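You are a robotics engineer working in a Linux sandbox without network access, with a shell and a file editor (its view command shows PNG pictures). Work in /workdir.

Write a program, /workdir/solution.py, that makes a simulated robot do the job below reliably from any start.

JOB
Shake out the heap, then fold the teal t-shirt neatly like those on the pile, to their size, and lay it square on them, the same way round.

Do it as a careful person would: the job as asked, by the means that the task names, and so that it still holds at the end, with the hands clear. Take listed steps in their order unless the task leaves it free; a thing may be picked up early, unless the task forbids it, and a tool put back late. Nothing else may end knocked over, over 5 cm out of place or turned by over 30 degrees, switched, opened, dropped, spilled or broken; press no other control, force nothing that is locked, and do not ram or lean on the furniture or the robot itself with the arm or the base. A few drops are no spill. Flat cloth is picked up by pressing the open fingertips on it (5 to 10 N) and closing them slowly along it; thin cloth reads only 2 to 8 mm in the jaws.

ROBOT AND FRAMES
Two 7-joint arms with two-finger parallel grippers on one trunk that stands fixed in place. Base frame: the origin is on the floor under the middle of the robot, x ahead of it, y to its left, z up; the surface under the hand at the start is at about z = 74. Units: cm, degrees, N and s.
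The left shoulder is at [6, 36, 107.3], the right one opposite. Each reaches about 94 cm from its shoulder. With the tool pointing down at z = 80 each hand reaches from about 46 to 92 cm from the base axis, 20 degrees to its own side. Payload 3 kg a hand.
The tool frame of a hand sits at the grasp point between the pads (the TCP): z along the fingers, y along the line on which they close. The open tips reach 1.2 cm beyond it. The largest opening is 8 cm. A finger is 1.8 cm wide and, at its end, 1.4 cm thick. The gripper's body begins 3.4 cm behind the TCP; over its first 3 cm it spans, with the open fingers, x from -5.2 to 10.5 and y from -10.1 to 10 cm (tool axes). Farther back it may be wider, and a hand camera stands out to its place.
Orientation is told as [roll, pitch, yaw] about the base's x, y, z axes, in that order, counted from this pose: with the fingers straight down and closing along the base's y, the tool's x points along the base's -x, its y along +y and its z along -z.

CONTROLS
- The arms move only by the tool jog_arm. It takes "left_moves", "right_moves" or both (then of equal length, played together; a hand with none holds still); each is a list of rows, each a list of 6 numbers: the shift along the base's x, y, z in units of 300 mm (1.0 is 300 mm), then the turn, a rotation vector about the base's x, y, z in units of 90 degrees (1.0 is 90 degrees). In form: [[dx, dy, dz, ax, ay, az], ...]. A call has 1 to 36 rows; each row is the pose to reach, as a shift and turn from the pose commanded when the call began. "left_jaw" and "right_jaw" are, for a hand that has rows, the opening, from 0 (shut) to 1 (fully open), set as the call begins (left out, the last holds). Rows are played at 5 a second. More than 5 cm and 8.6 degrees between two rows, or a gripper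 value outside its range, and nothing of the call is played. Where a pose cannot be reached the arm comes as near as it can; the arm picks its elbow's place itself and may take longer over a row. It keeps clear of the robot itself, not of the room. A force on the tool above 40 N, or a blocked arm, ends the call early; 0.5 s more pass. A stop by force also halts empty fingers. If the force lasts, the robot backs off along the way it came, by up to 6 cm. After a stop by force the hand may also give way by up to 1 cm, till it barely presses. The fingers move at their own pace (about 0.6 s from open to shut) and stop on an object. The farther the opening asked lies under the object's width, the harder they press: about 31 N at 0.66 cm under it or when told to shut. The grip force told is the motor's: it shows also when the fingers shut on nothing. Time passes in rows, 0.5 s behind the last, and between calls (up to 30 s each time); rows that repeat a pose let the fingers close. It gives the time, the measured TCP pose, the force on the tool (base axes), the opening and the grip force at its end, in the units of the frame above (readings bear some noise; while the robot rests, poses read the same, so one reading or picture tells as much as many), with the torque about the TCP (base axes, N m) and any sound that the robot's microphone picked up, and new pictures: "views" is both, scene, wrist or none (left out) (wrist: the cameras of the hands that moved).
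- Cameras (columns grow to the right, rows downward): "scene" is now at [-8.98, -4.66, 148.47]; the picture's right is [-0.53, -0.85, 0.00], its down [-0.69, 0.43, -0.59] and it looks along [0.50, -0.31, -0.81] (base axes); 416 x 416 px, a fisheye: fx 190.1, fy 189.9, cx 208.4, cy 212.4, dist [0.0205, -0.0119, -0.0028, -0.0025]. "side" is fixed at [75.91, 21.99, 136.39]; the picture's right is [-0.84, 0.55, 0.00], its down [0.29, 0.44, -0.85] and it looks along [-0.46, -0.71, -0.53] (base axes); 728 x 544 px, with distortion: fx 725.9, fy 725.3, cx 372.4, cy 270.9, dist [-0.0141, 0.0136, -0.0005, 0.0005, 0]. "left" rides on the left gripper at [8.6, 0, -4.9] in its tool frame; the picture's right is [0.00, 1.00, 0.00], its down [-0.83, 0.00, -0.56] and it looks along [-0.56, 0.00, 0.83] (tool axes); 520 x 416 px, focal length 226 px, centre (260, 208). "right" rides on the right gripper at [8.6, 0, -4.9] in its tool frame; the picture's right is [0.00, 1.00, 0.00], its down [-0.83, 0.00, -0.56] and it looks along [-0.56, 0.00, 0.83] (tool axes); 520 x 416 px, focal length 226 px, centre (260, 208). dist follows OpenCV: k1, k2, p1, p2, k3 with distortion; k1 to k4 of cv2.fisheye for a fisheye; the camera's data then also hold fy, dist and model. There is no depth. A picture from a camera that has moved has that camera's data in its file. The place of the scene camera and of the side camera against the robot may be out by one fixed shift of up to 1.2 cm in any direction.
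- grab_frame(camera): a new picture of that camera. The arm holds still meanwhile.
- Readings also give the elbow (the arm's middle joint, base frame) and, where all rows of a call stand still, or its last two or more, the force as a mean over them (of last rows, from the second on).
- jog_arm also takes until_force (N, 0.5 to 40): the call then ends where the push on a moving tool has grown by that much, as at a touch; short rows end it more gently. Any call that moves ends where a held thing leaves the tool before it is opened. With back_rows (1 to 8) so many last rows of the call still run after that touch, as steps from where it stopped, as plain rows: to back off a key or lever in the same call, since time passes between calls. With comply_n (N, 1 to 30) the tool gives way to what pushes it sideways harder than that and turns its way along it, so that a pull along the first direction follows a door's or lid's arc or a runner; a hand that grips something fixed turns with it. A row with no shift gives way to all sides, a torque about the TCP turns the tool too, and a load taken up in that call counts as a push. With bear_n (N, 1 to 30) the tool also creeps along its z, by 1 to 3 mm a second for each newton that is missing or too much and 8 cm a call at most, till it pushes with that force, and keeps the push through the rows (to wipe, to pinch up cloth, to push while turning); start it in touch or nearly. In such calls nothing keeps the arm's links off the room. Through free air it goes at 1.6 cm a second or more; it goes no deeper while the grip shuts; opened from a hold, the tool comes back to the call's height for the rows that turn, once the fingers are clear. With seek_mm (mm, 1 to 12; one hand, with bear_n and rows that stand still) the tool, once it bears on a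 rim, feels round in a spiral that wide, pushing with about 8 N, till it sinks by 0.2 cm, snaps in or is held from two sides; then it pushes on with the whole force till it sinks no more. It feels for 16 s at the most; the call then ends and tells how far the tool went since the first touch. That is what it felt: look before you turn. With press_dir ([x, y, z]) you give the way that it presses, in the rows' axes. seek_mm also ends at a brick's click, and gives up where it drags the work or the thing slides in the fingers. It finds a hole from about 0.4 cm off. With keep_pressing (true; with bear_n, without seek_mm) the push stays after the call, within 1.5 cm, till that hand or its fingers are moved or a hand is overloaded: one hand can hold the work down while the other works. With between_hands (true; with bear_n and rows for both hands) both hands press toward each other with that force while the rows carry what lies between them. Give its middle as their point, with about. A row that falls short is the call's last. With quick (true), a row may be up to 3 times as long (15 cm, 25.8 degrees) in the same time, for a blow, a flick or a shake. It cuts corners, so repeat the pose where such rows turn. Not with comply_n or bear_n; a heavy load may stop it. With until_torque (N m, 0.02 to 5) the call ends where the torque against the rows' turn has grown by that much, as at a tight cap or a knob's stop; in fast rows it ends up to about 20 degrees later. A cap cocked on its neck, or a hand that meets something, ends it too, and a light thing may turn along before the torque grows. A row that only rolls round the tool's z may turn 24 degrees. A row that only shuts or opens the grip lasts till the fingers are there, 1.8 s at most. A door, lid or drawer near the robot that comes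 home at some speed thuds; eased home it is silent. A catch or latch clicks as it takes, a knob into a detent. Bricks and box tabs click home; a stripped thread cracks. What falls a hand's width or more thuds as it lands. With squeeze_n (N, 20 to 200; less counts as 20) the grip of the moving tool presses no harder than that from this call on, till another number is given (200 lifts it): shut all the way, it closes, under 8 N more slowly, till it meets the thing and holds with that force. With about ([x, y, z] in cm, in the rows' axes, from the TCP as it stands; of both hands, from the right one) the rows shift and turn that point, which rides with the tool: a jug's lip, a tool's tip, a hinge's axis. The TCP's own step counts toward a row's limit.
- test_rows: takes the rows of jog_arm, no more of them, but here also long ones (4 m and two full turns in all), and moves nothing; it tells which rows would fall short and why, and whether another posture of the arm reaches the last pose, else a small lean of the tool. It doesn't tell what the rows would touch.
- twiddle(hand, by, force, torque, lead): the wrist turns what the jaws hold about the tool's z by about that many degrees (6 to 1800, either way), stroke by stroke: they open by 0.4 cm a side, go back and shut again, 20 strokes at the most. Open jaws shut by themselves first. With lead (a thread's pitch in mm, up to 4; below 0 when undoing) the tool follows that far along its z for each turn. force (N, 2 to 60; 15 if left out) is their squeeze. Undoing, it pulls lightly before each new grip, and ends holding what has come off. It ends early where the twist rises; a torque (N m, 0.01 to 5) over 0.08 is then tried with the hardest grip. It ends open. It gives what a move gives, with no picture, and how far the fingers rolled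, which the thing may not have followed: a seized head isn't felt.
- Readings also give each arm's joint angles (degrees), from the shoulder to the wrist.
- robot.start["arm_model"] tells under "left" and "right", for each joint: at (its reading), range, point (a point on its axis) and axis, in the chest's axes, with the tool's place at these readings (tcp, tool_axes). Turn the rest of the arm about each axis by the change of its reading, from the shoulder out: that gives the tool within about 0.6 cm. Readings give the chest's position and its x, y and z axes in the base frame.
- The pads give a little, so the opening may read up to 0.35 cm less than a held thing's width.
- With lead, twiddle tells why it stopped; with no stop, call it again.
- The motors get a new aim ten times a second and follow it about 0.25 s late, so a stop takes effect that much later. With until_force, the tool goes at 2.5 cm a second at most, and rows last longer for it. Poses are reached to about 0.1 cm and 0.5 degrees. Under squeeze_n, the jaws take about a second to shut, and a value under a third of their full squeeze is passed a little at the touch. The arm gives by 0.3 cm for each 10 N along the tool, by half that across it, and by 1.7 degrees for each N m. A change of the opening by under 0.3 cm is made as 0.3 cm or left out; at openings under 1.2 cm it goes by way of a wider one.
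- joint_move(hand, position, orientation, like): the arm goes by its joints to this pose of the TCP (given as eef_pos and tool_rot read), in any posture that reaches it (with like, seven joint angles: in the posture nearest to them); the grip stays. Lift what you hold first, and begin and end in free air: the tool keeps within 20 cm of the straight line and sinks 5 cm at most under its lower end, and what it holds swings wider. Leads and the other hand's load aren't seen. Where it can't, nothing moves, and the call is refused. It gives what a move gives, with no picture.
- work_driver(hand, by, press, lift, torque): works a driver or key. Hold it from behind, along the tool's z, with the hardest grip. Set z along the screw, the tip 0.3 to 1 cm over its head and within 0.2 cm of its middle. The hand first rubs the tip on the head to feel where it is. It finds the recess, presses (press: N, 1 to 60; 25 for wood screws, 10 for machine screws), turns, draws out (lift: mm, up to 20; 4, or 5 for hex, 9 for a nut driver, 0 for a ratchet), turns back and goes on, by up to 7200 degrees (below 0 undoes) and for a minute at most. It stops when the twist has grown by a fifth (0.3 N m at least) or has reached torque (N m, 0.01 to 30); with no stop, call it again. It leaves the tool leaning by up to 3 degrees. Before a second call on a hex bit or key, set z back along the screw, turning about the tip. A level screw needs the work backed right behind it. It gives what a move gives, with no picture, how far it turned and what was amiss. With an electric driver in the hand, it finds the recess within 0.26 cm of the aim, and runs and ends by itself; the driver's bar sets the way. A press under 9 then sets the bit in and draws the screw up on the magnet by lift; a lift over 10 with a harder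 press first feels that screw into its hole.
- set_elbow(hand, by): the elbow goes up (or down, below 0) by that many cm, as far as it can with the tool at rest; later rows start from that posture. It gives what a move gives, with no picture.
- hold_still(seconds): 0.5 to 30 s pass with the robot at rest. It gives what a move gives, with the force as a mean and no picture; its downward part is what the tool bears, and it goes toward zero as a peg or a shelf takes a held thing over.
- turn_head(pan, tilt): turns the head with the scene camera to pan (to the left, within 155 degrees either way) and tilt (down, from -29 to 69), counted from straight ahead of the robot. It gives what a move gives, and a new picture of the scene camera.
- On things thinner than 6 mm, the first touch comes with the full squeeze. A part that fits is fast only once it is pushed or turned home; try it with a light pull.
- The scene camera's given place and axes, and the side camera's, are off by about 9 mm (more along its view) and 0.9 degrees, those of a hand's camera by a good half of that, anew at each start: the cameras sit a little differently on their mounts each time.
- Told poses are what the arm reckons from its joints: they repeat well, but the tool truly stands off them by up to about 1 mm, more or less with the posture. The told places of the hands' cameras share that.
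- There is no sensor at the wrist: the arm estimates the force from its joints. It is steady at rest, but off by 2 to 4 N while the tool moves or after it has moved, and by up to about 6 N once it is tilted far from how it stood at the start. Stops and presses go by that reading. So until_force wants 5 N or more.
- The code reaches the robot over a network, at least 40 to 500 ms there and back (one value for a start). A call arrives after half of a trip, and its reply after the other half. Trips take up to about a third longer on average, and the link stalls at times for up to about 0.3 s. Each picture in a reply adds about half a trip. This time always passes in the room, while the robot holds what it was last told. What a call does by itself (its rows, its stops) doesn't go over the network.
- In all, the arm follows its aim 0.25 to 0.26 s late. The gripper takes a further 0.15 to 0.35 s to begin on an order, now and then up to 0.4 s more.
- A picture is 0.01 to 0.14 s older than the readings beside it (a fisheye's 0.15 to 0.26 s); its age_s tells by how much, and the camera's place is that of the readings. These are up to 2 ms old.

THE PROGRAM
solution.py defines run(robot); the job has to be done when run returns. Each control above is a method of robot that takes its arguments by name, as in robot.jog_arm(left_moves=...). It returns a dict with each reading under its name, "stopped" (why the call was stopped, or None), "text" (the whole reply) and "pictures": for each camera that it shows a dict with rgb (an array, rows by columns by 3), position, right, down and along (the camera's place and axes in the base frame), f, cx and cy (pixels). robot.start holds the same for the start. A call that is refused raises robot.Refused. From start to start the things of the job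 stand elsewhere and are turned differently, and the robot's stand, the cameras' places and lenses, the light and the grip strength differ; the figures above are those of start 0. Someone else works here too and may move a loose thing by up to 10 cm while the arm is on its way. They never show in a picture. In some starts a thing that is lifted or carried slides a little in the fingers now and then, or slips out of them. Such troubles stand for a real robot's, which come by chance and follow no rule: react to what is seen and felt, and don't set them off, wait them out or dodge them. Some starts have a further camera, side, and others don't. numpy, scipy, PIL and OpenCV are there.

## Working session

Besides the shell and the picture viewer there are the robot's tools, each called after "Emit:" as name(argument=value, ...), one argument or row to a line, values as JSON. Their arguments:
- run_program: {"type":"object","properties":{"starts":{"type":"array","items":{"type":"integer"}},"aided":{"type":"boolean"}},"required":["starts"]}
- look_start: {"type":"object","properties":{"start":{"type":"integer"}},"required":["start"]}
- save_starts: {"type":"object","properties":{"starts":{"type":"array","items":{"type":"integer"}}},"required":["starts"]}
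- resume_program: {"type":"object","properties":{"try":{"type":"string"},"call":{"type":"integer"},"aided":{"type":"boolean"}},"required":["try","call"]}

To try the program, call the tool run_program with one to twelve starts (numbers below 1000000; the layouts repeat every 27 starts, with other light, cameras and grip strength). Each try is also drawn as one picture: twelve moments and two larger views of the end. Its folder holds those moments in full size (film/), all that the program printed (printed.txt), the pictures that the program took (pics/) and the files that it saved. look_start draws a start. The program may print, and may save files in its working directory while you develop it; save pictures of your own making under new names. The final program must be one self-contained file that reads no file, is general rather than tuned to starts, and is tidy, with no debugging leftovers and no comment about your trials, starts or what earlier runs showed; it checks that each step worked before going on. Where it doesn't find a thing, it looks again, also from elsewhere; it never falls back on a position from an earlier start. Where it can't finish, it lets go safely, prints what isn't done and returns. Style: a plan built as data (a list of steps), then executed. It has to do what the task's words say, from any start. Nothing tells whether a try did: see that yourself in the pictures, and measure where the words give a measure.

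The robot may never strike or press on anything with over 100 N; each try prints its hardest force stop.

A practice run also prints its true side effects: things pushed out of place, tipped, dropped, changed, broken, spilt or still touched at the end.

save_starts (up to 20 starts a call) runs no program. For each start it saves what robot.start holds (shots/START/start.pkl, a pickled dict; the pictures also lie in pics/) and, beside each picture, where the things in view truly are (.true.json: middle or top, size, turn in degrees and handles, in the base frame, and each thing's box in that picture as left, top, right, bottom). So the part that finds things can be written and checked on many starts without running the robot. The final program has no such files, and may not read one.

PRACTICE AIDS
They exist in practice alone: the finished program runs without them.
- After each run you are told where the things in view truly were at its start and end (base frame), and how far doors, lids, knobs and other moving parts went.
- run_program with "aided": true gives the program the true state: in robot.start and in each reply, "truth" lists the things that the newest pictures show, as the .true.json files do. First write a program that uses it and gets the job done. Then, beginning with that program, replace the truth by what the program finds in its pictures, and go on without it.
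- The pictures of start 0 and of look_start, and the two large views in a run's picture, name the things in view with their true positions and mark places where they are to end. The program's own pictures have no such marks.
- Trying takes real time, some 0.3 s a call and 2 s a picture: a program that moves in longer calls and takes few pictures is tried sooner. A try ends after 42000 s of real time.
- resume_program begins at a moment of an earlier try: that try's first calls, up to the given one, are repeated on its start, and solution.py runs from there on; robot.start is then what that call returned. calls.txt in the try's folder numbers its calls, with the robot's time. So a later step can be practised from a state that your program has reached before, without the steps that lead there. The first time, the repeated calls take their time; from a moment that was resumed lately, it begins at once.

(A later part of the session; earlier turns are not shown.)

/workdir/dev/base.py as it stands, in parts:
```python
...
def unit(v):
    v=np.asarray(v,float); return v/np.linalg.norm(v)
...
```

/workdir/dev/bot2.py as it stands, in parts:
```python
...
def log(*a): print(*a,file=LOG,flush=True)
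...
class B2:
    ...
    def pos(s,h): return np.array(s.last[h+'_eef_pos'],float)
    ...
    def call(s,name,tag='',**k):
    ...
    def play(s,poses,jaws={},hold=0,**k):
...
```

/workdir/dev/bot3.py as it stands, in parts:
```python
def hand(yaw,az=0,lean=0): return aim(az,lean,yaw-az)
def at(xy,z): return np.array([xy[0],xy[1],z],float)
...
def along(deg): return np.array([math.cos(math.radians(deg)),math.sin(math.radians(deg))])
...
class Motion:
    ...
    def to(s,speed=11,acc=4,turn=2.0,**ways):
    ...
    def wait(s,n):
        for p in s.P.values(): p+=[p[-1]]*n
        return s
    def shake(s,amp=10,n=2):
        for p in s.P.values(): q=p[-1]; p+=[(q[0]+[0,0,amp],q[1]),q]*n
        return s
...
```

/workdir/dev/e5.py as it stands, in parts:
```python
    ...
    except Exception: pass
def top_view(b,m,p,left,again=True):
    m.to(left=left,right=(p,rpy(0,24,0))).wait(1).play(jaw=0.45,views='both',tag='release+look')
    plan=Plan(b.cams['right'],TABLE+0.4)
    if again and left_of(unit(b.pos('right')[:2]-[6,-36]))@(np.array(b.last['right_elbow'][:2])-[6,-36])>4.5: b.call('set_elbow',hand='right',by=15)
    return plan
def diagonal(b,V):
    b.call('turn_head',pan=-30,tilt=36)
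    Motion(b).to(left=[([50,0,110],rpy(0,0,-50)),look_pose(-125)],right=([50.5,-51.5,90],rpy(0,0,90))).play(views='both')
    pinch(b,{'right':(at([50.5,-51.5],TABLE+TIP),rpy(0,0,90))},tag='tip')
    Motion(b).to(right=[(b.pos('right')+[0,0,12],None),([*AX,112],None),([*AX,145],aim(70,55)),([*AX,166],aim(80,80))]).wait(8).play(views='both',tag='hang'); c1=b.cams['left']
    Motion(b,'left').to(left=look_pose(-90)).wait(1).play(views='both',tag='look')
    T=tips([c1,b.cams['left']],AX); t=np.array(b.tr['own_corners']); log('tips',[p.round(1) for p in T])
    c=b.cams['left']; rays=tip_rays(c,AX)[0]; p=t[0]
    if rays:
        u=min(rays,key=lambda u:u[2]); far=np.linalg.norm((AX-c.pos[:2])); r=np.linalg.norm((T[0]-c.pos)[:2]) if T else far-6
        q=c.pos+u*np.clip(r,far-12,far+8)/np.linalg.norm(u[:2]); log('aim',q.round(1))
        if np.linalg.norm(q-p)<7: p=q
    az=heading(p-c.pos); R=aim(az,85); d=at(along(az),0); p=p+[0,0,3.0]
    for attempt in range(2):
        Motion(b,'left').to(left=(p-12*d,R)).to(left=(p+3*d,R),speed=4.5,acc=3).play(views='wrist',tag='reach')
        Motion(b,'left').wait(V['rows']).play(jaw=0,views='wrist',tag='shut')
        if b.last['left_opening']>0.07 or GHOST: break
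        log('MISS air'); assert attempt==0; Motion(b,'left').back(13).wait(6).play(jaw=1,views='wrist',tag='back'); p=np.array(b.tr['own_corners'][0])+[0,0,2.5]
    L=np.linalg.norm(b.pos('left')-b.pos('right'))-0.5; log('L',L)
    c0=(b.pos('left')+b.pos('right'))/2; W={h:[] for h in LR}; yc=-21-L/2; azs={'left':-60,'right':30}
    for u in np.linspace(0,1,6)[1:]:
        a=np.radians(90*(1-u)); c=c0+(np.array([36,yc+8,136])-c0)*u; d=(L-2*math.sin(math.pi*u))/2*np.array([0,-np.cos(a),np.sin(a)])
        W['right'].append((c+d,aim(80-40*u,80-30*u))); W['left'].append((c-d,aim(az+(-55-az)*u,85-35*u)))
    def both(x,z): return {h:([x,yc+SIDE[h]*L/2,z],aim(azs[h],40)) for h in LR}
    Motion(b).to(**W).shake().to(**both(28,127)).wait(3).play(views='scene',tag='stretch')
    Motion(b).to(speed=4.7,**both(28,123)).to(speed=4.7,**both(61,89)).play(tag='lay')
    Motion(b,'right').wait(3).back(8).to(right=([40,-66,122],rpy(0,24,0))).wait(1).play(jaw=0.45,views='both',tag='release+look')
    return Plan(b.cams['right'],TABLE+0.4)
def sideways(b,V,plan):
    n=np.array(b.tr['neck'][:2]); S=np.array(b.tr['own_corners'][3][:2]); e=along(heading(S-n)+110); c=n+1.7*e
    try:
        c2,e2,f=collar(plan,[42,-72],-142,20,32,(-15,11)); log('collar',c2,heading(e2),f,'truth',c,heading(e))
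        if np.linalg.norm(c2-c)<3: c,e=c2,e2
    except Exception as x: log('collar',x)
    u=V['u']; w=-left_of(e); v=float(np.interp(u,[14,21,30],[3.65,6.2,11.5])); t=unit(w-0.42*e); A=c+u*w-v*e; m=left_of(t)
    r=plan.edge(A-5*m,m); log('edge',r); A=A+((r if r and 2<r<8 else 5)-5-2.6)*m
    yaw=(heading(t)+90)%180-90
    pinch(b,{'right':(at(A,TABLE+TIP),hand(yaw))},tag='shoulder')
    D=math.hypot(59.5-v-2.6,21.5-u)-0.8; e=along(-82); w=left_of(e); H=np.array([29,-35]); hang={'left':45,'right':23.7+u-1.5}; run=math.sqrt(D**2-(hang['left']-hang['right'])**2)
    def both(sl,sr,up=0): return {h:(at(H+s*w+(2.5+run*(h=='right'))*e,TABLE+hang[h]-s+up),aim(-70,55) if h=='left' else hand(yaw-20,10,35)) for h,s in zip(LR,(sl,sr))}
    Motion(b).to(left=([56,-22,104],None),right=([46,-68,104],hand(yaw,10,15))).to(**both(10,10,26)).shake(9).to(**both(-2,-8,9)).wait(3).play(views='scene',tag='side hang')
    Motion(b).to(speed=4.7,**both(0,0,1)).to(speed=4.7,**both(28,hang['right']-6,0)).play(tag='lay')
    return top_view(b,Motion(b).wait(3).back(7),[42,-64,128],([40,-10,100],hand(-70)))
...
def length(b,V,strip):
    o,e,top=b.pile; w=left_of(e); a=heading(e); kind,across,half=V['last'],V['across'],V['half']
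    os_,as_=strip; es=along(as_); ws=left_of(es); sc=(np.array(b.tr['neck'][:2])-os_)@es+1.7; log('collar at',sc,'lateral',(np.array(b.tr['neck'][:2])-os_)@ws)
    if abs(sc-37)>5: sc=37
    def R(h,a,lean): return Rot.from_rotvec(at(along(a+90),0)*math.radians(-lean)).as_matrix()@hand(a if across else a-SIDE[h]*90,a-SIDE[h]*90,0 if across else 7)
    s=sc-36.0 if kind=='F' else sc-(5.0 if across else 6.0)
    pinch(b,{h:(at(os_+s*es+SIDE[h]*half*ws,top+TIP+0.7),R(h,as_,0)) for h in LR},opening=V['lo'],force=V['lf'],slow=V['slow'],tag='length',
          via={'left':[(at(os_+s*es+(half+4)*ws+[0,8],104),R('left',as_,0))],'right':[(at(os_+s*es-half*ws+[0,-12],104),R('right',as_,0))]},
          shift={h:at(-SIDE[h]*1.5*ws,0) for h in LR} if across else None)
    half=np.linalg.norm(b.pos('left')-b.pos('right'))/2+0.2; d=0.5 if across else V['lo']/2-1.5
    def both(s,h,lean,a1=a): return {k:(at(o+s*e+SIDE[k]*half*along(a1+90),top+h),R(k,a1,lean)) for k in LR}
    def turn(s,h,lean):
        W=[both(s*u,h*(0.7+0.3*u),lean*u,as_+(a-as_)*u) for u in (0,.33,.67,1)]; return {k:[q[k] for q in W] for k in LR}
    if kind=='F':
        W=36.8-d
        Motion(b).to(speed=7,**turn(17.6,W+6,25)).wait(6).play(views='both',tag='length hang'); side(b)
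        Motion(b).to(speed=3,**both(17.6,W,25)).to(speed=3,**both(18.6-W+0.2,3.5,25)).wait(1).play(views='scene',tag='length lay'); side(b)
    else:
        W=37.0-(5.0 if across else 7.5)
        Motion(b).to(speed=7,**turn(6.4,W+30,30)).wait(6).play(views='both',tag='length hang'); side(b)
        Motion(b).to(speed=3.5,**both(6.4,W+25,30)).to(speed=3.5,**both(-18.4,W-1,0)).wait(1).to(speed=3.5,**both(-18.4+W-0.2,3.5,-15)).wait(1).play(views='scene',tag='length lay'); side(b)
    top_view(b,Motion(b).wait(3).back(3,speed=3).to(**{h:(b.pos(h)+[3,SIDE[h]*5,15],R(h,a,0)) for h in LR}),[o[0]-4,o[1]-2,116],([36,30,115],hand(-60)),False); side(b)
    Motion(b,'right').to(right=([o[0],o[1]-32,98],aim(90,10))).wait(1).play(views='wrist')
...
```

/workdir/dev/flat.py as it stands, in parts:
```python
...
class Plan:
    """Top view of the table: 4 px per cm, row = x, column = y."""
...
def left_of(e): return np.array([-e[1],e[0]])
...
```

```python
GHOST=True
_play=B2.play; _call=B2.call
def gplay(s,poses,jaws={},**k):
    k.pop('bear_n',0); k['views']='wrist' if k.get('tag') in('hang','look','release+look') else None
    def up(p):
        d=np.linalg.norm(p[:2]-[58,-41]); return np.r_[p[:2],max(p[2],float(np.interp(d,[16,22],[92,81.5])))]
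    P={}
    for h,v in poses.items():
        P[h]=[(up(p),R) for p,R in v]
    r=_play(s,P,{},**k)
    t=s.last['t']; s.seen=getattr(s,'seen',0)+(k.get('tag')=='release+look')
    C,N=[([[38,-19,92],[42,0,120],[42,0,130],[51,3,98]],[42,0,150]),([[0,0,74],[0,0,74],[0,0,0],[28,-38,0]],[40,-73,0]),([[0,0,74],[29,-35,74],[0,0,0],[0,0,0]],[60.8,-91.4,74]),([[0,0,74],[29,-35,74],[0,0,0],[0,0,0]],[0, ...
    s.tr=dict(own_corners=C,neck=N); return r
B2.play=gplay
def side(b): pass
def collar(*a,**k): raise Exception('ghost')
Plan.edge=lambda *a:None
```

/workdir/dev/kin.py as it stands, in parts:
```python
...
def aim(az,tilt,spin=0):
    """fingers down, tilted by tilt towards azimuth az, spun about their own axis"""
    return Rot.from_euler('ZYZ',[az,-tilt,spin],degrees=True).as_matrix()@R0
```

```bash
cd /workdir; sed -i 's/np.array(\[36,yc+8,136\])/np.array([36,yc+8,130])/; s/aim(80-40\*u,80-30\*u)/aim(80-70*u,80-35*u)/; s/azs={.left.:-60,.right.:30}/azs={"left":-60,"right":0}/; s/az=heading(p-c.pos); R/az=float(np.clip(heading(p-c.pos),-115,-65)); R/' dev/e5.py; ./mk.sh dev/base.py dev/kin.py dev/keys.py dev/bot2.py dev/bot3.py dev/tips.py dev/flat.py dev/e5.py dev/ghost.py; python3 tools/fake.py 0; grep -E  "SHORT|Error|^#" /tmp/dry/log.txt | sed -E 's/ F\[[^]]*\] o[0-9.]+//g' | cut -c1-130| head -60
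```

```text
#1 turn_head t=0.0 w=0  | l [40.91, -3.75, 104.59] | r [37.18, -45.53, 104.01]
#2 jog_arm t=3.0 w=0  | l [57.49, -5.88, 100.0] | r [50.5, -51.5, 92.0]
#3 tip near t=5.0 w=0  | l [57.49, -5.88, 100.0] | r [50.5, -51.5, 92.0]
#4 tip press t=6.8 w=0  | l [57.49, -5.88, 100.0] | r [50.5, -51.5, 92.0]
#5 tip shut t=8.8 w=0  | l [57.49, -5.88, 100.0] | r [50.5, -51.5, 92.0]
#6 hang t=13.4 w=0  | l [57.49, -5.88, 100.0] | r [42.0, -28.0, 166.0]
#7 look t=15.2 w=0  | l [42.0, -1.0, 100.0] | r [42.0, -28.0, 166.0]
#8 reach t=17.8 w=0  | l [39.04, -21.81, 95.0] | r [42.0, -28.0, 166.0]
#9 shut t=19.8 w=0  | l [39.04, -21.81, 95.0] | r [42.0, -28.0, 166.0]
   SHORT left [ 36. -12. 127.] 1.9 6 [ 135.   -6.  -67.   94.  159.  -32. -160.]
   SHORT left [ 36. -13. 130.] 4.2 13 [ 156.   -6.  -88.   87.  159.  -32. -161.]
   SHORT left [ 36. -13. 140.] 6.9 28 [ 163.   -8.  -91.   71.  157.  -32. -163.]
   SHORT left [ 36. -13. 130.] 4.2 13 [ 156.   -6.  -88.   87.  159.  -32. -161.]
   SHORT left [ 36. -13. 140.] 6.9 28 [ 163.   -8.  -91.   71.  157.  -32. -163.]
   SHORT left [ 36. -13. 130.] 4.2 13 [ 156.   -6.  -88.   87.  159.  -32. -161.]
   SHORT left [ 34. -15. 129.] 3.8 16 [ 163.   -7.  -90.   87.  156.  -32. -157.]
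   SHORT left [ 30. -19. 128.] 7.5 19 [ 163.  -11.  -89.   90.  147.  -32. -149.]
   SHORT left [ 28. -21. 127.] 11.9 22 [ 163.  -13.  -90.   90.  143.  -32. -146.]
   SHORT left [ 28. -21. 127.] 11.9 22 [ 163.  -13.  -90.   90.  143.  -32. -146.]
   SHORT left [ 28. -21. 127.] 11.9 22 [ 163.  -13.  -90.   90.  143.  -32. -146.]
   SHORT left [ 28. -21. 127.] 11.9 22 [ 163.  -13.  -90.   90.  143.  -32. -146.]
#10 stretch t=24.4 w=0  | l [28.0, -21.0, 127.0] | r [28.0, -91.83, 127.0]
   SHORT left [ 28. -21. 125.] 12.0 20 [ 163.  -13.  -90.   93.  141.  -32. -144.]
   SHORT left [ 28. -21. 123.] 12.2 18 [ 163.  -14.  -90.   96.  139.  -32. -141.]
   SHORT left [ 31. -21. 120.] 14.3 17 [ 163.  -19.  -91.   98.  132.  -32. -137.]
   SHORT left [ 34. -21. 117.] 15.9 17 [ 163.  -24.  -93.  101.  124.  -32. -134.]
   SHORT left [ 37. -21. 114.] 17.2 17 [ 163.  -29.  -95.  102.  117.  -32. -131.]
   SHORT left [ 40. -21. 111.] 18.4 17 [ 163.  -34.  -97.  103.  111.  -32. -129.]
   SHORT left [ 43. -21. 108.] 19.5 17 [ 163.  -40.  -99.  103.  104.  -32. -127.]
   SHORT left [ 46. -21. 104.] 20.5 17 [ 163.  -45. -101.  103.   99.  -32. -127.]
   SHORT left [ 49. -21. 101.] 21.6 17 [ 163.  -51. -102.  101.   94.  -32. -128.]
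   SHORT left [ 52. -21.  98.] 22.7 18 [ 163.  -56. -104.   98.   89.  -32. -129.]
   SHORT left [ 55. -21.  95.] 24.0 19 [ 163.  -62. -105.   94.   86.  -32. -132.]
   SHORT left [ 58. -21.  92.] 25.5 20 [ 163.  -68. -105.   90.   83.  -32. -136.]
   SHORT left [ 61. -21.  89.] 27.1 21 [ 163.  -72. -105.   85.   82.  -32. -140.]
#11 lay t=27.8 w=0  | l [61.0, -21.0, 89.0] | r [61.0, -91.83, 89.0]
#12 release+look t=31.2 w=0  | l [61.0, -21.0, 89.0] | r [40.0, -66.0, 122.0]
#13 shoulder near t=34.0 w=0  | l [61.0, -21.0, 89.0] | r [33.84, -56.13, 81.5]
#14 shoulder press t=35.8 w=0  | l [61.0, -21.0, 89.0] | r [33.84, -56.13, 81.5]
#15 shoulder shut t=37.8 w=0  | l [61.0, -21.0, 89.0] | r [33.84, -56.13, 81.5]
   SHORT left [ 60. -21.  91.] 26.9 20 [ 163.  -70. -105.   86.   84.  -32. -140.]
   SHORT left [ 59. -21.  94.] 26.5 21 [ 163.  -66. -105.   86.   88.  -32. -141.]
   SHORT left [ 58. -22.  99.] 26.1 21 [ 163.  -60. -104.   87.   94.  -32. -142.]
   SHORT left [ 57. -22. 102.] 25.9 22 [ 163.  -56. -103.   86.   99.  -32. -144.]
   SHORT left [ 56. -22. 104.] 25.9 22 [ 163.  -54. -103.   86.  101.  -32. -145.]
   SHORT left [ 55. -23. 107.] 26.4 22 [ 163.  -52. -102.   86.  103.  -32. -145.]
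   SHORT left [ 52. -26. 112.] 27.7 23 [ 163.  -47.  -99.   85.  106.  -32. -145.]
   SHORT left [ 48. -29. 120.] 30.2 25 [ 163.  -42.  -97.   82.  110.  -32. -147.]
   SHORT left [ 44. -32. 127.] 33.3 28 [ 163.  -37.  -94.   78.  113.  -32. -148.]
   SHORT left [ 41. -35. 132.] 35.9 30 [ 163.  -33.  -93.   75.  115.  -32. -149.]
   SHORT left [ 39. -36. 135.] 37.2 31 [ 163.  -32.  -92.   74.  115.  -32. -149.]
   SHORT left [ 39. -36. 144.] 38.8 39 [ 163.  -28.  -91.   64.  117.  -32. -157.]
   SHORT left [ 39. -36. 135.] 37.2 31 [ 163.  -32.  -92.   74.  115.  -32. -149.]
   SHORT left [ 39. -36. 144.] 38.8 39 [ 163.  -28.  -91.   64.  117.  -32. -157.]
   SHORT left [ 39. -36. 135.] 37.2 31 [ 163.  -32.  -92.   74.  115.  -32. -149.]
   SHORT left [ 37. -36. 134.] 36.8 30 [ 163.  -31.  -92.   77.  114.  -32. -146.]
   SHORT left [ 33. -37. 133.] 36.1 28 [ 163.  -28.  -92.   82.  113.  -32. -139.]
   SHORT left [ 29. -37. 131.] 35.8 27 [ 163.  -25.  -91.   88.  111.  -32. -131.]
   SHORT left [ 27. -38. 130.] 35.7 26 [ 163.  -24.  -91.   91.  110.  -32. -127.]
   SHORT left [ 27. -38. 130.] 35.7 26 [ 163.  -24.  -91.   91.  110.  -32. -127.]
```

```bash
cd /workdir; sed -i 's/look_pose(-125)/look_pose(-138)/; s/look_pose(-90)/look_pose(-110)/; s/heading(p-c.pos),-115,-65/heading(p-c.pos),-130,-105/; s/az+(-55-az)\*u,85-35\*u/az+(-85-az)*u*u,85-40*u/; s/azs={"left":-60/azs={"left":-70/' dev/e5.py; ./mk.sh dev/base.py dev/kin.py dev/keys.py dev/bot2.py dev/bot3.py dev/tips.py dev/flat.py dev/e5.py dev/ghost.py; python3 tools/fake.py 0; grep -E  "SHORT|Error|^#" /tmp/dry/log.txt | sed -E 's/ F\[[^]]*\] o[0-9.]+//g' | cut -c1-130| head -70
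```

```text
#1 turn_head t=0.0 w=0  | l [40.91, -3.75, 104.59] | r [37.18, -45.53, 104.01]
#2 jog_arm t=3.0 w=0  | l [62.06, -9.93, 100.0] | r [50.5, -51.5, 92.0]
#3 tip near t=5.0 w=0  | l [62.06, -9.93, 100.0] | r [50.5, -51.5, 92.0]
#4 tip press t=6.8 w=0  | l [62.06, -9.93, 100.0] | r [50.5, -51.5, 92.0]
#5 tip shut t=8.8 w=0  | l [62.06, -9.93, 100.0] | r [50.5, -51.5, 92.0]
#6 hang t=13.4 w=0  | l [62.06, -9.93, 100.0] | r [42.0, -28.0, 166.0]
#7 look t=15.0 w=0  | l [51.23, -2.63, 100.0] | r [42.0, -28.0, 166.0]
#8 reach t=17.4 w=0  | l [37.22, -21.9, 95.0] | r [42.0, -28.0, 166.0]
#9 shut t=19.4 w=0  | l [37.22, -21.9, 95.0] | r [42.0, -28.0, 166.0]
#10 stretch t=24.0 w=0  | l [28.0, -21.0, 127.0] | r [28.0, -91.92, 127.0]
#11 lay t=27.4 w=0  | l [61.0, -21.0, 89.0] | r [61.0, -91.92, 89.0]
#12 release+look t=30.8 w=0  | l [61.0, -21.0, 89.0] | r [40.0, -66.0, 122.0]
#13 shoulder near t=33.6 w=0  | l [61.0, -21.0, 89.0] | r [33.84, -56.13, 81.5]
#14 shoulder press t=35.4 w=0  | l [61.0, -21.0, 89.0] | r [33.84, -56.13, 81.5]
#15 shoulder shut t=37.4 w=0  | l [61.0, -21.0, 89.0] | r [33.84, -56.13, 81.5]
#16 side hang t=42.6 w=0  | l [27.37, -37.75, 130.05] | r [28.51, -88.98, 131.25]
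#17 lay t=46.6 w=0  | l [57.08, -33.58, 92.0] | r [70.3, -83.11, 81.5]
#18 release+look t=50.0 w=0  | l [40.0, -10.0, 100.0] | r [42.0, -64.0, 128.0]
#19 AC near t=53.0 w=0  | l [38.89, -35.8, 85.34] | r [46.31, -88.88, 81.5]
#20 AC press t=54.8 w=0  | l [38.89, -35.8, 85.34] | r [46.31, -88.88, 81.5]
#21 AC shut t=56.8 w=0  | l [38.89, -35.8, 85.34] | r [46.31, -88.88, 81.5]
#22 flap hang t=61.0 w=0  | l [37.12, 7.75, 133.3] | r [57.31, -42.22, 131.9]
#23 side lay t=66.8 w=0  | l [37.59, 7.94, 81.5] | r [57.78, -42.03, 92.0]
#24 release+look t=70.6 w=0  | l [30.0, 30.0, 115.0] | r [52.62, -21.28, 128.0]
#25 set_elbow t=70.6 w=0  | l [30.0, 30.0, 115.0] | r [52.62, -21.28, 128.0]
#26 length near t=74.0 w=0  | l [66.73, -6.28, 81.5] | r [47.26, -14.14, 81.5]
#27 length press t=75.8 w=0  | l [66.73, -6.28, 81.5] | r [47.26, -14.14, 81.5]
#28 length shut t=77.8 w=0  | l [66.73, -6.28, 81.5] | r [47.26, -14.14, 81.5]
#29 length hang t=81.8 w=0  | l [70.82, 5.1, 118.1] | r [71.94, -16.26, 118.1]
#30 length lay t=86.6 w=0  | l [37.76, 3.37, 81.5] | r [38.88, -17.99, 81.5]
#31 release+look t=90.6 w=0  | l [36.0, 30.0, 115.0] | r [49.8, -8.5, 116.0]
#32 jog_arm t=93.0 w=0  | l [36.0, 30.0, 115.0] | r [53.8, -38.5, 98.0]
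```

Emit:
run_program(
  starts=[0,1,17,9,5],
  aided=true,
)

```text
start 0: the program ran to its end; ended at 96 s after 31 calls; force stops 0; side effects: none; picture: runs/017_start0/film.png
truly, at the start (base frame, cm): teal t-shirt middle [58.0, -39.7, 78.4], its own corners (two of the hem, then the upper outer ends) [[48.6, -40.5, 74.4], [59.1, -37.9, 74.2], [50.0, -52.3, 75.2], [51.1, -33.8, 74.1]], the middle of its top edge [68.9, -42.9, 74.5], 12% lying open; folded teal t-shirt middle [53.8, -6.5, 76.9], turned -87.0 degrees; folded teal t-shirt middle [55.4, -5.8, 74.9], turned -90.0 degrees
truly, at the end (base frame, cm): teal t-shirt middle [58.0, -39.7, 78.4], its own corners (two of the hem, then the upper outer ends) [[48.6, -40.5, 74.4], [59.1, -37.9, 74.2], [50.0, -52.3, 75.2], [51.1, -33.8, 74.1]], the middle of its top edge [68.9, -42.9, 74.5], 12% lying open; folded teal t-shirt middle [53.8, -6.5, 76.9], turned -87.0 degrees; folded teal t-shirt middle [55.4, -5.8, 74.9], turned -90.0 degrees

start 1: the program ran to its end; ended at 96 s after 32 calls; force stops 0; side effects: none; picture: runs/017_start1/film.png
truly, at the start (base frame, cm): teal t-shirt middle [58.0, -39.7, 78.4], its own corners (two of the hem, then the upper outer ends) [[48.6, -40.5, 74.4], [59.1, -37.9, 74.2], [50.0, -52.3, 75.2], [51.1, -33.8, 74.1]], the middle of its top edge [68.9, -42.9, 74.5], 12% lying open; folded teal t-shirt middle [43.2, -10.6, 76.9], turned -89.0 degrees; folded teal t-shirt middle [44.9, -10.1, 74.9], turned -91.0 degrees
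truly, at the end (base frame, cm): teal t-shirt middle [58.0, -39.7, 78.4], its own corners (two of the hem, then the upper outer ends) [[48.6, -40.5, 74.4], [59.1, -37.9, 74.2], [50.0, -52.3, 75.2], [51.1, -33.8, 74.1]], the middle of its top edge [68.9, -42.9, 74.5], 12% lying open; folded teal t-shirt middle [42.9, -10.8, 76.9], turned -89.0 degrees; folded teal t-shirt middle [44.8, -10.2, 74.9], turned -91.0 degrees; purple patch plug middle [56.5, 31.4, 74.6], turned 90.0 degrees
EXC

start 17: the program ran to its end; ended at 95 s after 31 calls; force stops 0; side effects: none; picture: runs/017_start17/film.png
truly, at the start (base frame, cm): teal t-shirt middle [58.0, -39.7, 78.4], its own corners (two of the hem, then the upper outer ends) [[48.6, -40.5, 74.4], [59.1, -37.9, 74.2], [50.0, -52.3, 75.2], [51.1, -33.8, 74.1]], the middle of its top edge [68.9, -42.9, 74.5], 12% lying open; folded teal t-shirt middle [57.9, -9.8, 76.9], turned -99.0 degrees; folded teal t-shirt middle [59.5, -9.8, 74.9], turned -101.0 degrees
truly, at the end (base frame, cm): teal t-shirt middle [58.0, -39.7, 78.4], its own corners (two of the hem, then the upper outer ends) [[48.6, -40.5, 74.4], [59.1, -37.9, 74.2], [50.0, -52.3, 75.2], [51.1, -33.8, 74.1]], the middle of its top edge [68.9, -42.9, 74.5], 12% lying open; folded teal t-shirt middle [57.9, -9.8, 76.9], turned -99.0 degrees; folded teal t-shirt middle [59.5, -9.8, 74.9], turned -101.0 degrees

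start 9: the program ran to its end; ended at 102 s after 31 calls; force stops 0; side effects: none; picture: runs/017_start9/film.png
truly, at the start (base frame, cm): teal t-shirt middle [58.0, -39.7, 78.4], its own corners (two of the hem, then the upper outer ends) [[48.6, -40.5, 74.4], [59.1, -37.9, 74.2], [50.0, -52.3, 75.2], [51.1, -33.8, 74.1]], the middle of its top edge [68.9, -42.9, 74.5], 12% lying open; folded teal t-shirt middle [45.4, -12.9, 76.9], turned -89.0 degrees; folded teal t-shirt middle [47.1, -12.3, 74.9], turned -91.0 degrees
truly, at the end (base frame, cm): teal t-shirt middle [58.0, -39.7, 78.4], its own corners (two of the hem, then the upper outer ends) [[48.6, -40.5, 74.4], [59.1, -37.9, 74.2], [50.0, -52.3, 75.2], [51.1, -33.8, 74.1]], the middle of its top edge [68.9, -42.9, 74.5], 12% lying open; folded teal t-shirt middle [45.4, -12.9, 76.9], turned -89.0 degrees; folded teal t-shirt middle [47.1, -12.3, 74.9], turned -91.0 degrees

start 5: the program ran to its end; ended at 108 s after 31 calls; force stops 0; side effects: none; picture: runs/017_start5/film.png
truly, at the start (base frame, cm): teal t-shirt middle [58.0, -39.7, 78.4], its own corners (two of the hem, then the upper outer ends) [[48.6, -40.5, 74.4], [59.1, -37.9, 74.2], [50.0, -52.3, 75.2], [51.1, -33.8, 74.1]], the middle of its top edge [68.9, -42.9, 74.5], 12% lying open; folded teal t-shirt middle [48.9, -7.8, 76.9], turned -88.0 degrees; folded teal t-shirt middle [50.5, -7.1, 74.9], turned -90.0 degrees; purple patch plug middle [56.5, 31.4, 74.6], turned 90.0 degrees
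truly, at the end (base frame, cm): teal t-shirt middle [58.0, -39.7, 78.4], its own corners (two of the hem, then the upper outer ends) [[48.6, -40.5, 74.4], [59.1, -37.9, 74.2], [50.0, -52.3, 75.2], [51.1, -33.8, 74.1]], the middle of its top edge [68.9, -42.9, 74.5], 12% lying open; folded teal t-shirt middle [48.9, -7.8, 76.9], turned -88.0 degrees; folded teal t-shirt middle [50.5, -7.1, 74.9], turned -90.0 degrees
```

```bash
cd /workdir; cat > tools/j.sh <<'E'
grep -A1 -E "^#.*($2)" $1/log.txt | grep -v '^--' | paste - - | sed -E 's/ F\[[^]]*\] o[0-9.]+//g; s/ w=[0-9]+//; s/\.[0-9]+//g; s/ +/ /g; s/, /,/g' | cut -c1-200
E
grep -B2 -E "short|Trace|Error|stopped" runs/017_start*/log.txt | cut -c10-300 | sed -E 's/ F\[[^]]*\] o[0-9.]+//g'; sh tools/j.sh runs/017_start0 "hang|look|near|lay|stretch|reach|jog"
```

```text
start0/log.txt-#16 side hang t=45.5 w=10  | l [37.2, -36.38, 134.16] | r [37.48, -87.77, 130.69]
start0/log.txt-      J [-66.2, -34.1, 112.0, 74.0, 55.8, 40.8, -30.6] e[  5.  14. 132.] [1.0, 20.3, -87.0, 83.8, 55.7, 96.2, 13.5] e[ 18. -44. 137.]
start0/log.txt:    ['left hand out of reach, approached as far as the arm can: row 17 (row 17: the arm would meet the other arm; short by 4.2 cm and 0.0 degrees)']
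start0/log.txt-#17 lay t=47.5 w=4  | l [36.93, -36.34, 133.79] | r [37.27, -87.77, 127.15]
start0/log.txt-      J [-65.4, -33.9, 111.8, 75.0, 55.8, 40.1, -30.8] e[  5.  14. 132.] [-23.1, 3.7, -48.1, 92.1, 38.1, 81.3, 18.5] e[ 10. -45. 139.]
start0/log.txt:    ['left hand out of reach, approached as far as the arm can: row 1 (row 1: the arm would meet the other arm; short by 3.3 cm and 0.0 degrees)']

start1/log.txt-#31 release+look t=95.4 w=10  | l [25.14, 0.85, 82.14] | r [25.78, -21.95, 82.6]
start1/log.txt-      J [136.8, 23.8, -68.4, 159.3, -30.2, 3.3, 102.9] e[ -0.  20. 135.] [153.4, 36.2, -84.0, 168.8, 26.7, 41.1, 42.3] e[ -8. -20. 132.]
start1/log.txt:    ['left hand out of reach, approached as far as the arm can: row 4 (row 4: the arm would meet the other arm; short by 0.9 cm and 0.0 degrees)']
start1/log.txt-    T [[48.6, -40.5, 74.4], [59.1, -37.9, 74.2], [50.0, -52.3, 75.2], [51.1, -33.8, 74.1]] neck [68.9, -42.9, 74.5] open 0.12 top 88.4
start1/log.txt-    P [42.9, -10.8, 76.9] -89.0
start1/log.txt:Traceback (most recent call last):

start9/log.txt-#16 side hang t=45.8 w=11  | l [37.42, -36.26, 134.21] | r [37.41, -87.68, 130.7]
start9/log.txt-      J [-64.2, -38.4, 105.0, 73.4, 63.4, 44.2, -32.8] e[  4.  13. 131.] [1.2, 17.0, -84.1, 84.4, 51.9, 93.8, 14.5] e[ 16. -44. 137.]
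start9/log.txt:    ['left hand out of reach, approached as far as the arm can: row 17 (row 17: the arm would meet the other arm; short by 4.3 cm and 0.0 degrees)']
start9/log.txt-#17 lay t=48.6 w=6  | l [36.72, -36.41, 132.92] | r [37.17, -87.76, 127.16]
start9/log.txt-      J [-62.0, -38.3, 104.8, 76.1, 63.8, 42.2, -33.6] e[  3.  14. 131.] [-30.9, 3.0, -39.6, 92.3, 36.8, 80.8, 18.8] e[ 10. -45. 138.]
start9/log.txt:    ['left hand out of reach, approached as far as the arm can: row 1 (row 1: the arm would meet the other arm; short by 2.4 cm and 0.0 degrees)']
#2 jog_arm t=4 | l [62,-9,100] | r [50,-51,91]	 J [13,55,22,57,37,92,-114] e[ 35. 26. 119.] [-8,1,-10,142,0,36,-109] e[ 14. -39. 139.]
#3 tip near t=6 | l [62,-9,99] | r [50,-51,91]	 J [13,55,22,57,37,92,-114] e[ 35. 26. 119.] [-8,1,-10,142,0,36,-109] e[ 14. -39. 139.]
#6 hang t=14 | l [62,-9,99] | r [42,-27,166]	 J [13,55,22,57,37,92,-114] e[ 35. 26. 119.] [19,-22,-25,80,70,94,-60] e[ 2. -41. 139.]
#7 look t=16 | l [51,-2,100] | r [41,-27,166]	 J [1,15,26,120,65,59,-126] e[ 22. 32. 136.] [19,-22,-25,80,70,94,-60] e[ 2. -41. 139.]
#8 reach t=18 | l [36,-21,94] | r [42,-27,166]	 J [13,38,36,111,82,62,-144] e[ 29. 25. 128.] [19,-22,-25,80,70,94,-60] e[ 2. -41. 139.]
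#10 stretch t=25 | l [28,-21,126] | r [27,-92,127]	 J [-7,-30,63,114,46,45,-30] e[ -6. 27. 136.] [-13,3,-69,94,44,80,-88] e[ 9. -45. 139.]
#11 lay t=29 | l [60,-21,89] | r [60,-92,89]	 J [-101,-55,136,85,92,37,-82] e[ 18. 8. 120.] [-21,53,-39,82,85,52,-98] e[ 31. -51. 121.]
#12 release+look t=33 | l [60,-21,89] | r [39,-66,121]	 J [-101,-55,136,85,92,37,-82] e[ 18. 8. 120.] [57,31,-111,103,8,102,-58] e[ 20. -28. 136.]
#13 shoulder near t=36 | l [61,-21,89] | r [33,-56,81]	 J [-101,-55,136,85,92,37,-82] e[ 18. 8. 120.] [61,49,-78,158,81,48,-14] e[ 25. -18. 127.]
#16 side hang t=45 | l [37,-36,134] | r [37,-87,130]	 J [-66,-34,112,74,55,40,-30] e[ 5. 14. 132.] [1,20,-87,83,55,96,13] e[ 18. -44. 137.]
#17 lay t=47 | l [36,-36,133] | r [37,-87,127]	 J [-65,-33,111,75,55,40,-30] e[ 5. 14. 132.] [-23,3,-48,92,38,81,18] e[ 10. -45. 139.]
#18 release+look t=50 | l [39,-10,99] | r [41,-64,128]	 J [-56,-28,104,117,32,59,-38] e[ 4. 18. 134.] [-3,-4,-26,90,-15,113,-33] e[ 11. -40. 139.]
#19 AC near t=54 | l [38,-35,85] | r [46,-88,81]	 J [-90,-67,134,59,48,64,-34] e[ 12. 5. 114.] [-29,43,-25,99,25,42,13] e[ 28. -53. 125.]
#22 flap hang t=62 | l [37,7,133] | r [57,-42,131]	 J [-20,-32,41,100,21,103,-46] e[ -3. 27. 137.] [8,-4,-14,86,-0,97,61] e[ 12. -37. 139.]
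#23 side lay t=68 | l [37,7,81] | r [57,-41,91]	 J [-14,23,58,147,-89,45,52] e[ 24. 33. 134.] [-16,6,14,142,67,11,1] e[ 17. -37. 138.]
#24 release+look t=72 | l [29,29,115] | r [52,-21,128]	 J [19,-59,-3,153,-3,85,-42] e[-16. 44. 130.] [-8,6,24,77,4,119,18] e[ 18. -34. 138.]
#25 length near t=76 | l [66,-6,81] | r [47,-13,81]	 J [37,55,-5,70,12,58,-130] e[ 31. 18. 118.] [4,17,18,146,-29,11,28] e[ 23. -32. 135.]
#28 length hang t=83 | l [70,5,118] | r [71,-16,118]	 J [44,15,-20,91,-0,48,-62] e[ 19. 27. 136.] [-4,9,22,100,-3,45,-75] e[ 19. -34. 137.]
#29 length lay t=88 | l [37,3,81] | r [38,-17,81]	 J [105,35,-64,147,-64,-17,30] e[ 7. 14. 131.] [-11,12,31,150,-142,9,65] e[ 20. -34. 137.]
#30 release+look t=93 | l [36,30,114] | r [49,-8,116]	 J [52,-55,-29,146,-24,85,-23] e[ -4. 56. 131.] [30,5,-2,96,11,99,26] e[ 16. -31. 138.]
#31 jog_arm t=96 | l [36,30,114] | r [53,-38,98]	 J [52,-55,-29,146,-24,85,-23] e[ -4. 56. 131.] [24,-4,-29,138,10,47,-102] e[ 12. -38. 139.]
```

```bash
cd /workdir; python3 - <<'E'
s=open('dev/e5.py').read()
s=s.replace("e=along(-82); w=left_of(e); H=np.array([29,-35])","e=along(-87); w=left_of(e); H=np.array([31.5,-33.5])")
s=s.replace("def both(sl,sr,up=0): return {h:(at(H+s*w+(2.5+run*(h=='right'))*e,TABLE+hang[h]-s+up),aim(-70,55) if h=='left' else hand(yaw-20,10,35)) for h,s in zip(LR,(sl,sr))}",
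"def both(sl,sr,ul=0,ur=0,y=0,lean=20): return {h:(at(H+s*w+(2.5+run*(h=='right')-y)*e,TABLE+hang[h]-s+up),aim(-80,55) if h=='left' else hand(yaw-20,-10,lean)) for h,s,up in zip(LR,(sl,sr),(ul,ur))}")
s=s.replace(".to(**both(10,10,26)).shake(9).to(**both(-2,-8,9)).wait(3)",".to(**both(12,6,26,24,7,30)).shake(9).to(**both(7,-4,18,13,3)).to(speed=4,**both(0,-6,4,8)).wait(2)")
s=s.replace("to(speed=4.7,**both(0,0,1)).to(speed=4.7,**both(28,hang['right']-6,0))","to(speed=4.7,**both(2,2,1,1)).to(speed=4.7,**both(25,hang['right']-7,0,0,0,35))")
s=s.replace("""        Motion(b).to(speed=3,**both(17.6,W,25)).to(speed=3,**both(18.6-W+0.2,3.5,25))""","""        Motion(b).to(speed=3,**both(17.6,W,25)).to(speed=3,**both(18.6-W+0.2,3.5,float(np.interp(o[0],[44,54],[-5,25]))))""")
s=s.replace("    plan=Plan(b.cams['right'],TABLE+0.4)\n    if again","    plan=Plan(b.cams['right'],TABLE+0.4) if again else None\n    if again")
open('dev/e5.py','w').write(s)
E
./mk.sh dev/base.py dev/kin.py dev/keys.py dev/bot2.py dev/bot3.py dev/tips.py dev/flat.py dev/e5.py dev/ghost.py; python3 tools/fake.py 0 1 5; grep -E  "SHORT|Error|^#1[678]" /tmp/dry/log.txt | sed -E 's/ F\[[^]]*\] o[0-9.]+//g' | cut -c1-130| head -30
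```

```text
#16 side hang t=42.6 w=0  | l [31.63, -36.0, 123.05] | r [28.3, -87.13, 128.25]
#17 lay t=46.2 w=0  | l [56.6, -34.69, 94.05] | r [67.45, -85.07, 81.5]
#18 release+look t=49.6 w=0  | l [40.0, -10.0, 100.0] | r [42.0, -64.0, 128.0]
#16 side hang t=42.4 w=0  | l [31.63, -36.0, 123.05] | r [28.25, -86.11, 131.25]
#17 lay t=46.2 w=0  | l [56.6, -34.69, 94.05] | r [70.39, -83.9, 81.5]
#18 release+look t=49.6 w=0  | l [40.0, -10.0, 100.0] | r [42.0, -64.0, 128.0]
   SHORT right [ 32. -50.  82.] 0.7 1 [-29.  -1.   1. 173.   0.   8.  46.]
   SHORT right [ 32. -50.  82.] 0.7 1 [-29.  -1.   2. 173.   0.   8.  46.]
#16 side hang t=42.6 w=0  | l [31.63, -36.0, 123.05] | r [28.16, -84.43, 134.25]
#17 lay t=46.6 w=0  | l [56.6, -34.69, 94.05] | r [73.3, -82.06, 81.5]
#18 release+look t=50.0 w=0  | l [40.0, -10.0, 100.0] | r [42.0, -64.0, 128.0]
```

Emit:
run_program(
  starts=[0,1,2,5],
  aided=true,
)

```text
start 0: the program ran to its end; ended at 101 s after 32 calls; force stops 0; side effects: none; picture: runs/018_start0/film.png
truly, at the start (base frame, cm): teal t-shirt middle [58.0, -39.7, 78.4], its own corners (two of the hem, then the upper outer ends) [[48.6, -40.5, 74.4], [59.1, -37.9, 74.2], [50.0, -52.3, 75.2], [51.1, -33.8, 74.1]], the middle of its top edge [68.9, -42.9, 74.5], 12% lying open; folded teal t-shirt middle [53.8, -6.5, 76.9], turned -87.0 degrees; folded teal t-shirt middle [55.4, -5.8, 74.9], turned -90.0 degrees
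truly, at the end (base frame, cm): teal t-shirt middle [58.0, -39.7, 78.4], its own corners (two of the hem, then the upper outer ends) [[48.6, -40.5, 74.4], [59.1, -37.9, 74.2], [50.0, -52.3, 75.2], [51.1, -33.8, 74.1]], the middle of its top edge [68.9, -42.9, 74.5], 12% lying open; folded teal t-shirt middle [53.8, -6.5, 76.9], turned -87.0 degrees; folded teal t-shirt middle [55.4, -5.8, 74.9], turned -90.0 degrees

start 1: the program ran to its end; ended at 98 s after 33 calls; force stops 0; side effects: none; picture: runs/018_start1/film.png
truly, at the start (base frame, cm): teal t-shirt middle [58.0, -39.7, 78.4], its own corners (two of the hem, then the upper outer ends) [[48.6, -40.5, 74.4], [59.1, -37.9, 74.2], [50.0, -52.3, 75.2], [51.1, -33.8, 74.1]], the middle of its top edge [68.9, -42.9, 74.5], 12% lying open; folded teal t-shirt middle [43.2, -10.6, 76.9], turned -89.0 degrees; folded teal t-shirt middle [44.9, -10.1, 74.9], turned -91.0 degrees
truly, at the end (base frame, cm): teal t-shirt middle [58.0, -39.7, 78.4], its own corners (two of the hem, then the upper outer ends) [[48.6, -40.5, 74.4], [59.1, -37.9, 74.2], [50.0, -52.3, 75.2], [51.1, -33.8, 74.1]], the middle of its top edge [68.9, -42.9, 74.5], 12% lying open; folded teal t-shirt middle [43.2, -10.6, 76.9], turned -89.0 degrees; folded teal t-shirt middle [44.9, -10.1, 74.9], turned -91.0 degrees

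start 2: the program ran to its end; ended at 92 s after 33 calls; force stops 0; side effects: none; picture: runs/018_start2/film.png
truly, at the start (base frame, cm): teal t-shirt middle [58.0, -39.7, 78.4], its own corners (two of the hem, then the upper outer ends) [[48.6, -40.5, 74.4], [59.1, -37.9, 74.2], [50.0, -52.3, 75.2], [51.1, -33.8, 74.1]], the middle of its top edge [68.9, -42.9, 74.5], 12% lying open; folded teal t-shirt middle [47.5, -12.5, 76.9], turned -89.0 degrees; folded teal t-shirt middle [49.2, -12.0, 74.9], turned -92.0 degrees
truly, at the end (base frame, cm): teal t-shirt middle [58.0, -39.7, 78.4], its own corners (two of the hem, then the upper outer ends) [[48.6, -40.5, 74.4], [59.1, -37.9, 74.2], [50.0, -52.3, 75.2], [51.1, -33.8, 74.1]], the middle of its top edge [68.9, -42.9, 74.5], 12% lying open; folded teal t-shirt middle [47.5, -12.5, 76.9], turned -89.0 degrees; folded teal t-shirt middle [49.2, -12.0, 74.9], turned -92.0 degrees

start 5: the program ran to its end; ended at 102 s after 31 calls; force stops 0; side effects: none; picture: runs/018_start5/film.png
truly, at the start (base frame, cm): teal t-shirt middle [58.0, -39.7, 78.4], its own corners (two of the hem, then the upper outer ends) [[48.6, -40.5, 74.4], [59.1, -37.9, 74.2], [50.0, -52.3, 75.2], [51.1, -33.8, 74.1]], the middle of its top edge [68.9, -42.9, 74.5], 12% lying open; folded teal t-shirt middle [48.9, -7.8, 76.9], turned -88.0 degrees; folded teal t-shirt middle [50.5, -7.1, 74.9], turned -90.0 degrees; purple patch plug middle [56.5, 31.4, 74.6], turned 90.0 degrees
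truly, at the end (base frame, cm): teal t-shirt middle [58.0, -39.7, 78.4], its own corners (two of the hem, then the upper outer ends) [[48.6, -40.5, 74.4], [59.1, -37.9, 74.2], [50.0, -52.3, 75.2], [51.1, -33.8, 74.1]], the middle of its top edge [68.9, -42.9, 74.5], 12% lying open; folded teal t-shirt middle [48.9, -7.8, 76.9], turned -88.0 degrees; folded teal t-shirt middle [50.5, -7.1, 74.9], turned -90.0 degrees
```

```bash
cd /workdir; grep -B2 -E "short|Trace|Error|stopped" runs/018_start*/log.txt | cut -c10-300 | sed -E 's/ F\[[^]]*\] o[0-9.]+//g'; sh tools/j.sh runs/018_start0 "side hang| lay"; grep -E "^#" runs/018_start5/log.txt | sed -E 's/ w=.*//' | tr '\n' ';'
```

```text
start0/log.txt-#16 side hang t=44.6 w=10  | l [37.41, -33.11, 128.89] | r [29.58, -85.05, 130.23]
start0/log.txt-      J [-63.4, -24.2, 116.5, 88.3, 62.6, 36.5, -51.9] e[  5.  18. 135.] [33.7, 21.2, -119.1, 96.2, 38.3, 89.3, 8.6] e[ 16. -38. 138.]
start0/log.txt:    ['left hand out of reach, approached as far as the arm can: row 18 (row 18: the arm would meet the other arm; short by 1.7 cm and 0.0 degrees)']
#11 lay t=29 | l [60,-21,89] | r [61,-91,88]	 J [-101,-55,136,85,92,38,-81] e[ 17. 8. 120.] [-20,53,-39,82,86,52,-98] e[ 32. -51. 121.]
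#16 side hang t=44 | l [37,-33,128] | r [29,-85,130]	 J [-63,-24,116,88,62,36,-51] e[ 5. 18. 135.] [33,21,-119,96,38,89,8] e[ 16. -38. 138.]
#17 lay t=48 | l [56,-34,93] | r [67,-85,81]	 J [-102,-62,138,66,105,39,-87] e[ 18. 7. 116.] [-10,62,-39,81,89,39,0] e[ 35. -47. 116.]
#23 side lay t=69 | l [37,7,81] | r [57,-42,91]	 J [-15,24,59,148,-90,46,52] e[ 24. 34. 134.] [71,23,-76,140,87,32,-7] e[ 18. -25. 135.]
#30 length lay t=93 | l [37,3,81] | r [38,-17,81]	 J [103,33,-62,147,-64,-15,29] e[ 8. 14. 132.] [128,-25,-115,155,-126,21,36] e[ 22. -44. 134.]
#1 turn_head t=1.3;#2 jog_arm t=4.7;#3 tip near t=6.8;#4 tip press t=8.7;#5 tip shut t=10.8;#6 hang t=15.5;#7 look t=17.8;#8 reach t=20.4;#9 shut t=22.5;#10 stretch t=27.3;#11 lay t=30.8;#12 release+look t=34.3;#13 shoulder near t=37.5;#14 shoulder press t=39.4;#15 shoulder shut t=41.5;#16 side hang t=47.3;#17 lay t=51.7;#18 release+look t=55.2;#19 AC near t=58.8;#20 AC press t=60.7;#21 AC shut t=62.8;#22 flap hang t=67.4;#23 side lay t=73.3;#24 release+look t=77.3;#25 length near t=81.4;#26 length press t=83.3;#27 length shut t=85.4;#28 length hang t=89.5;#29 length lay t=94.4;#30 release+look t=98.7;#31 jog_arm t=101.6;
```

```bash
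cd /workdir; for s in 1 2 5; do sh tools/j.sh runs/018_start$s "side hang"; done; python3 - <<'E'
s=open('dev/e5.py').read()
s=s.replace("aim(-80,55) if h=='left'","aim(-75,55,-80) if h=='left'")
s=s.replace("left=([56,-22,104],None),right=([46,-68,104]","left=([56,-22,104],aim(-72,45,-35)),right=([46,-68,104]")
s=s.replace(".shake(9).to(**both(7,-4,18,13,3)).to(speed=4,**both(0,-6,4,8)).wait(2).play(views='scene',tag='side hang')\n    Motion(b).to(speed=4.7,**both(2,2,1,1))",
".shake(9).to(**both(9,-3,20,15,5)).play(views='scene',tag='side hang'); tidy(b)\n    Motion(b).to(speed=4,**both(0,-6,4,8)).wait(2).to(speed=4.7,**both(2,2,1,1))")
old=s[s.index("    if again and left_of"):s.index("    return plan\ndef diagonal")]
s=s.replace(old,"    if again: tidy(b)\n")
s=s.replace("def top_view(","""def tidy(b):
    if left_of(unit(b.pos('right')[:2]-[6,-36]))@(np.array(b.last['right_elbow'][:2])-[6,-36])>4.5: b.call('set_elbow',hand='right',by=15)
def top_view(""")
s=s.replace("to(speed=4.7,**both(61,89))","to(speed=4.7,**both(62,91))").replace("both(28,127)","both(31,127)").replace("both(28,123)","both(31,123)")
open('dev/e5.py','w').write(s)
E
./mk.sh dev/base.py dev/kin.py dev/keys.py dev/bot2.py dev/bot3.py dev/tips.py dev/flat.py dev/e5.py dev/ghost.py; python3 tools/fake.py 0 1 5; grep -E  "SHORT|Error" /tmp/dry/log.txt | sed -E 's/ F\[[^]]*\] o[0-9.]+//g' | cut -c1-130| head -30
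```

```text
#16 side hang t=45 | l [31,-35,123] | r [28,-86,131]	 J [-54,-31,111,92,73,32,-55] e[ 1. 16. 133.] [57,10,-135,94,26,85,15] e[ 11. -39. 139.]
#16 side hang t=42 | l [31,-36,122] | r [28,-86,131]	 J [23,22,52,98,-20,13,1] e[ 19. 23. 134.] [9,-23,-64,95,-6,80,37] e[ -2. -45. 138.]
#16 side hang t=47 | l [31,-36,123] | r [28,-84,134]	 J [-53,-33,109,92,75,33,-54] e[ 0. 16. 132.] [10,-25,-62,91,-9,85,40] e[ -3. -45. 137.]
   SHORT right [ 32. -50.  82.] 0.7 1 [-29.  -1.   1. 173.   0.   8.  46.]
   SHORT right [ 32. -50.  82.] 0.7 1 [-29.  -1.   2. 173.   0.   8.  46.]
```

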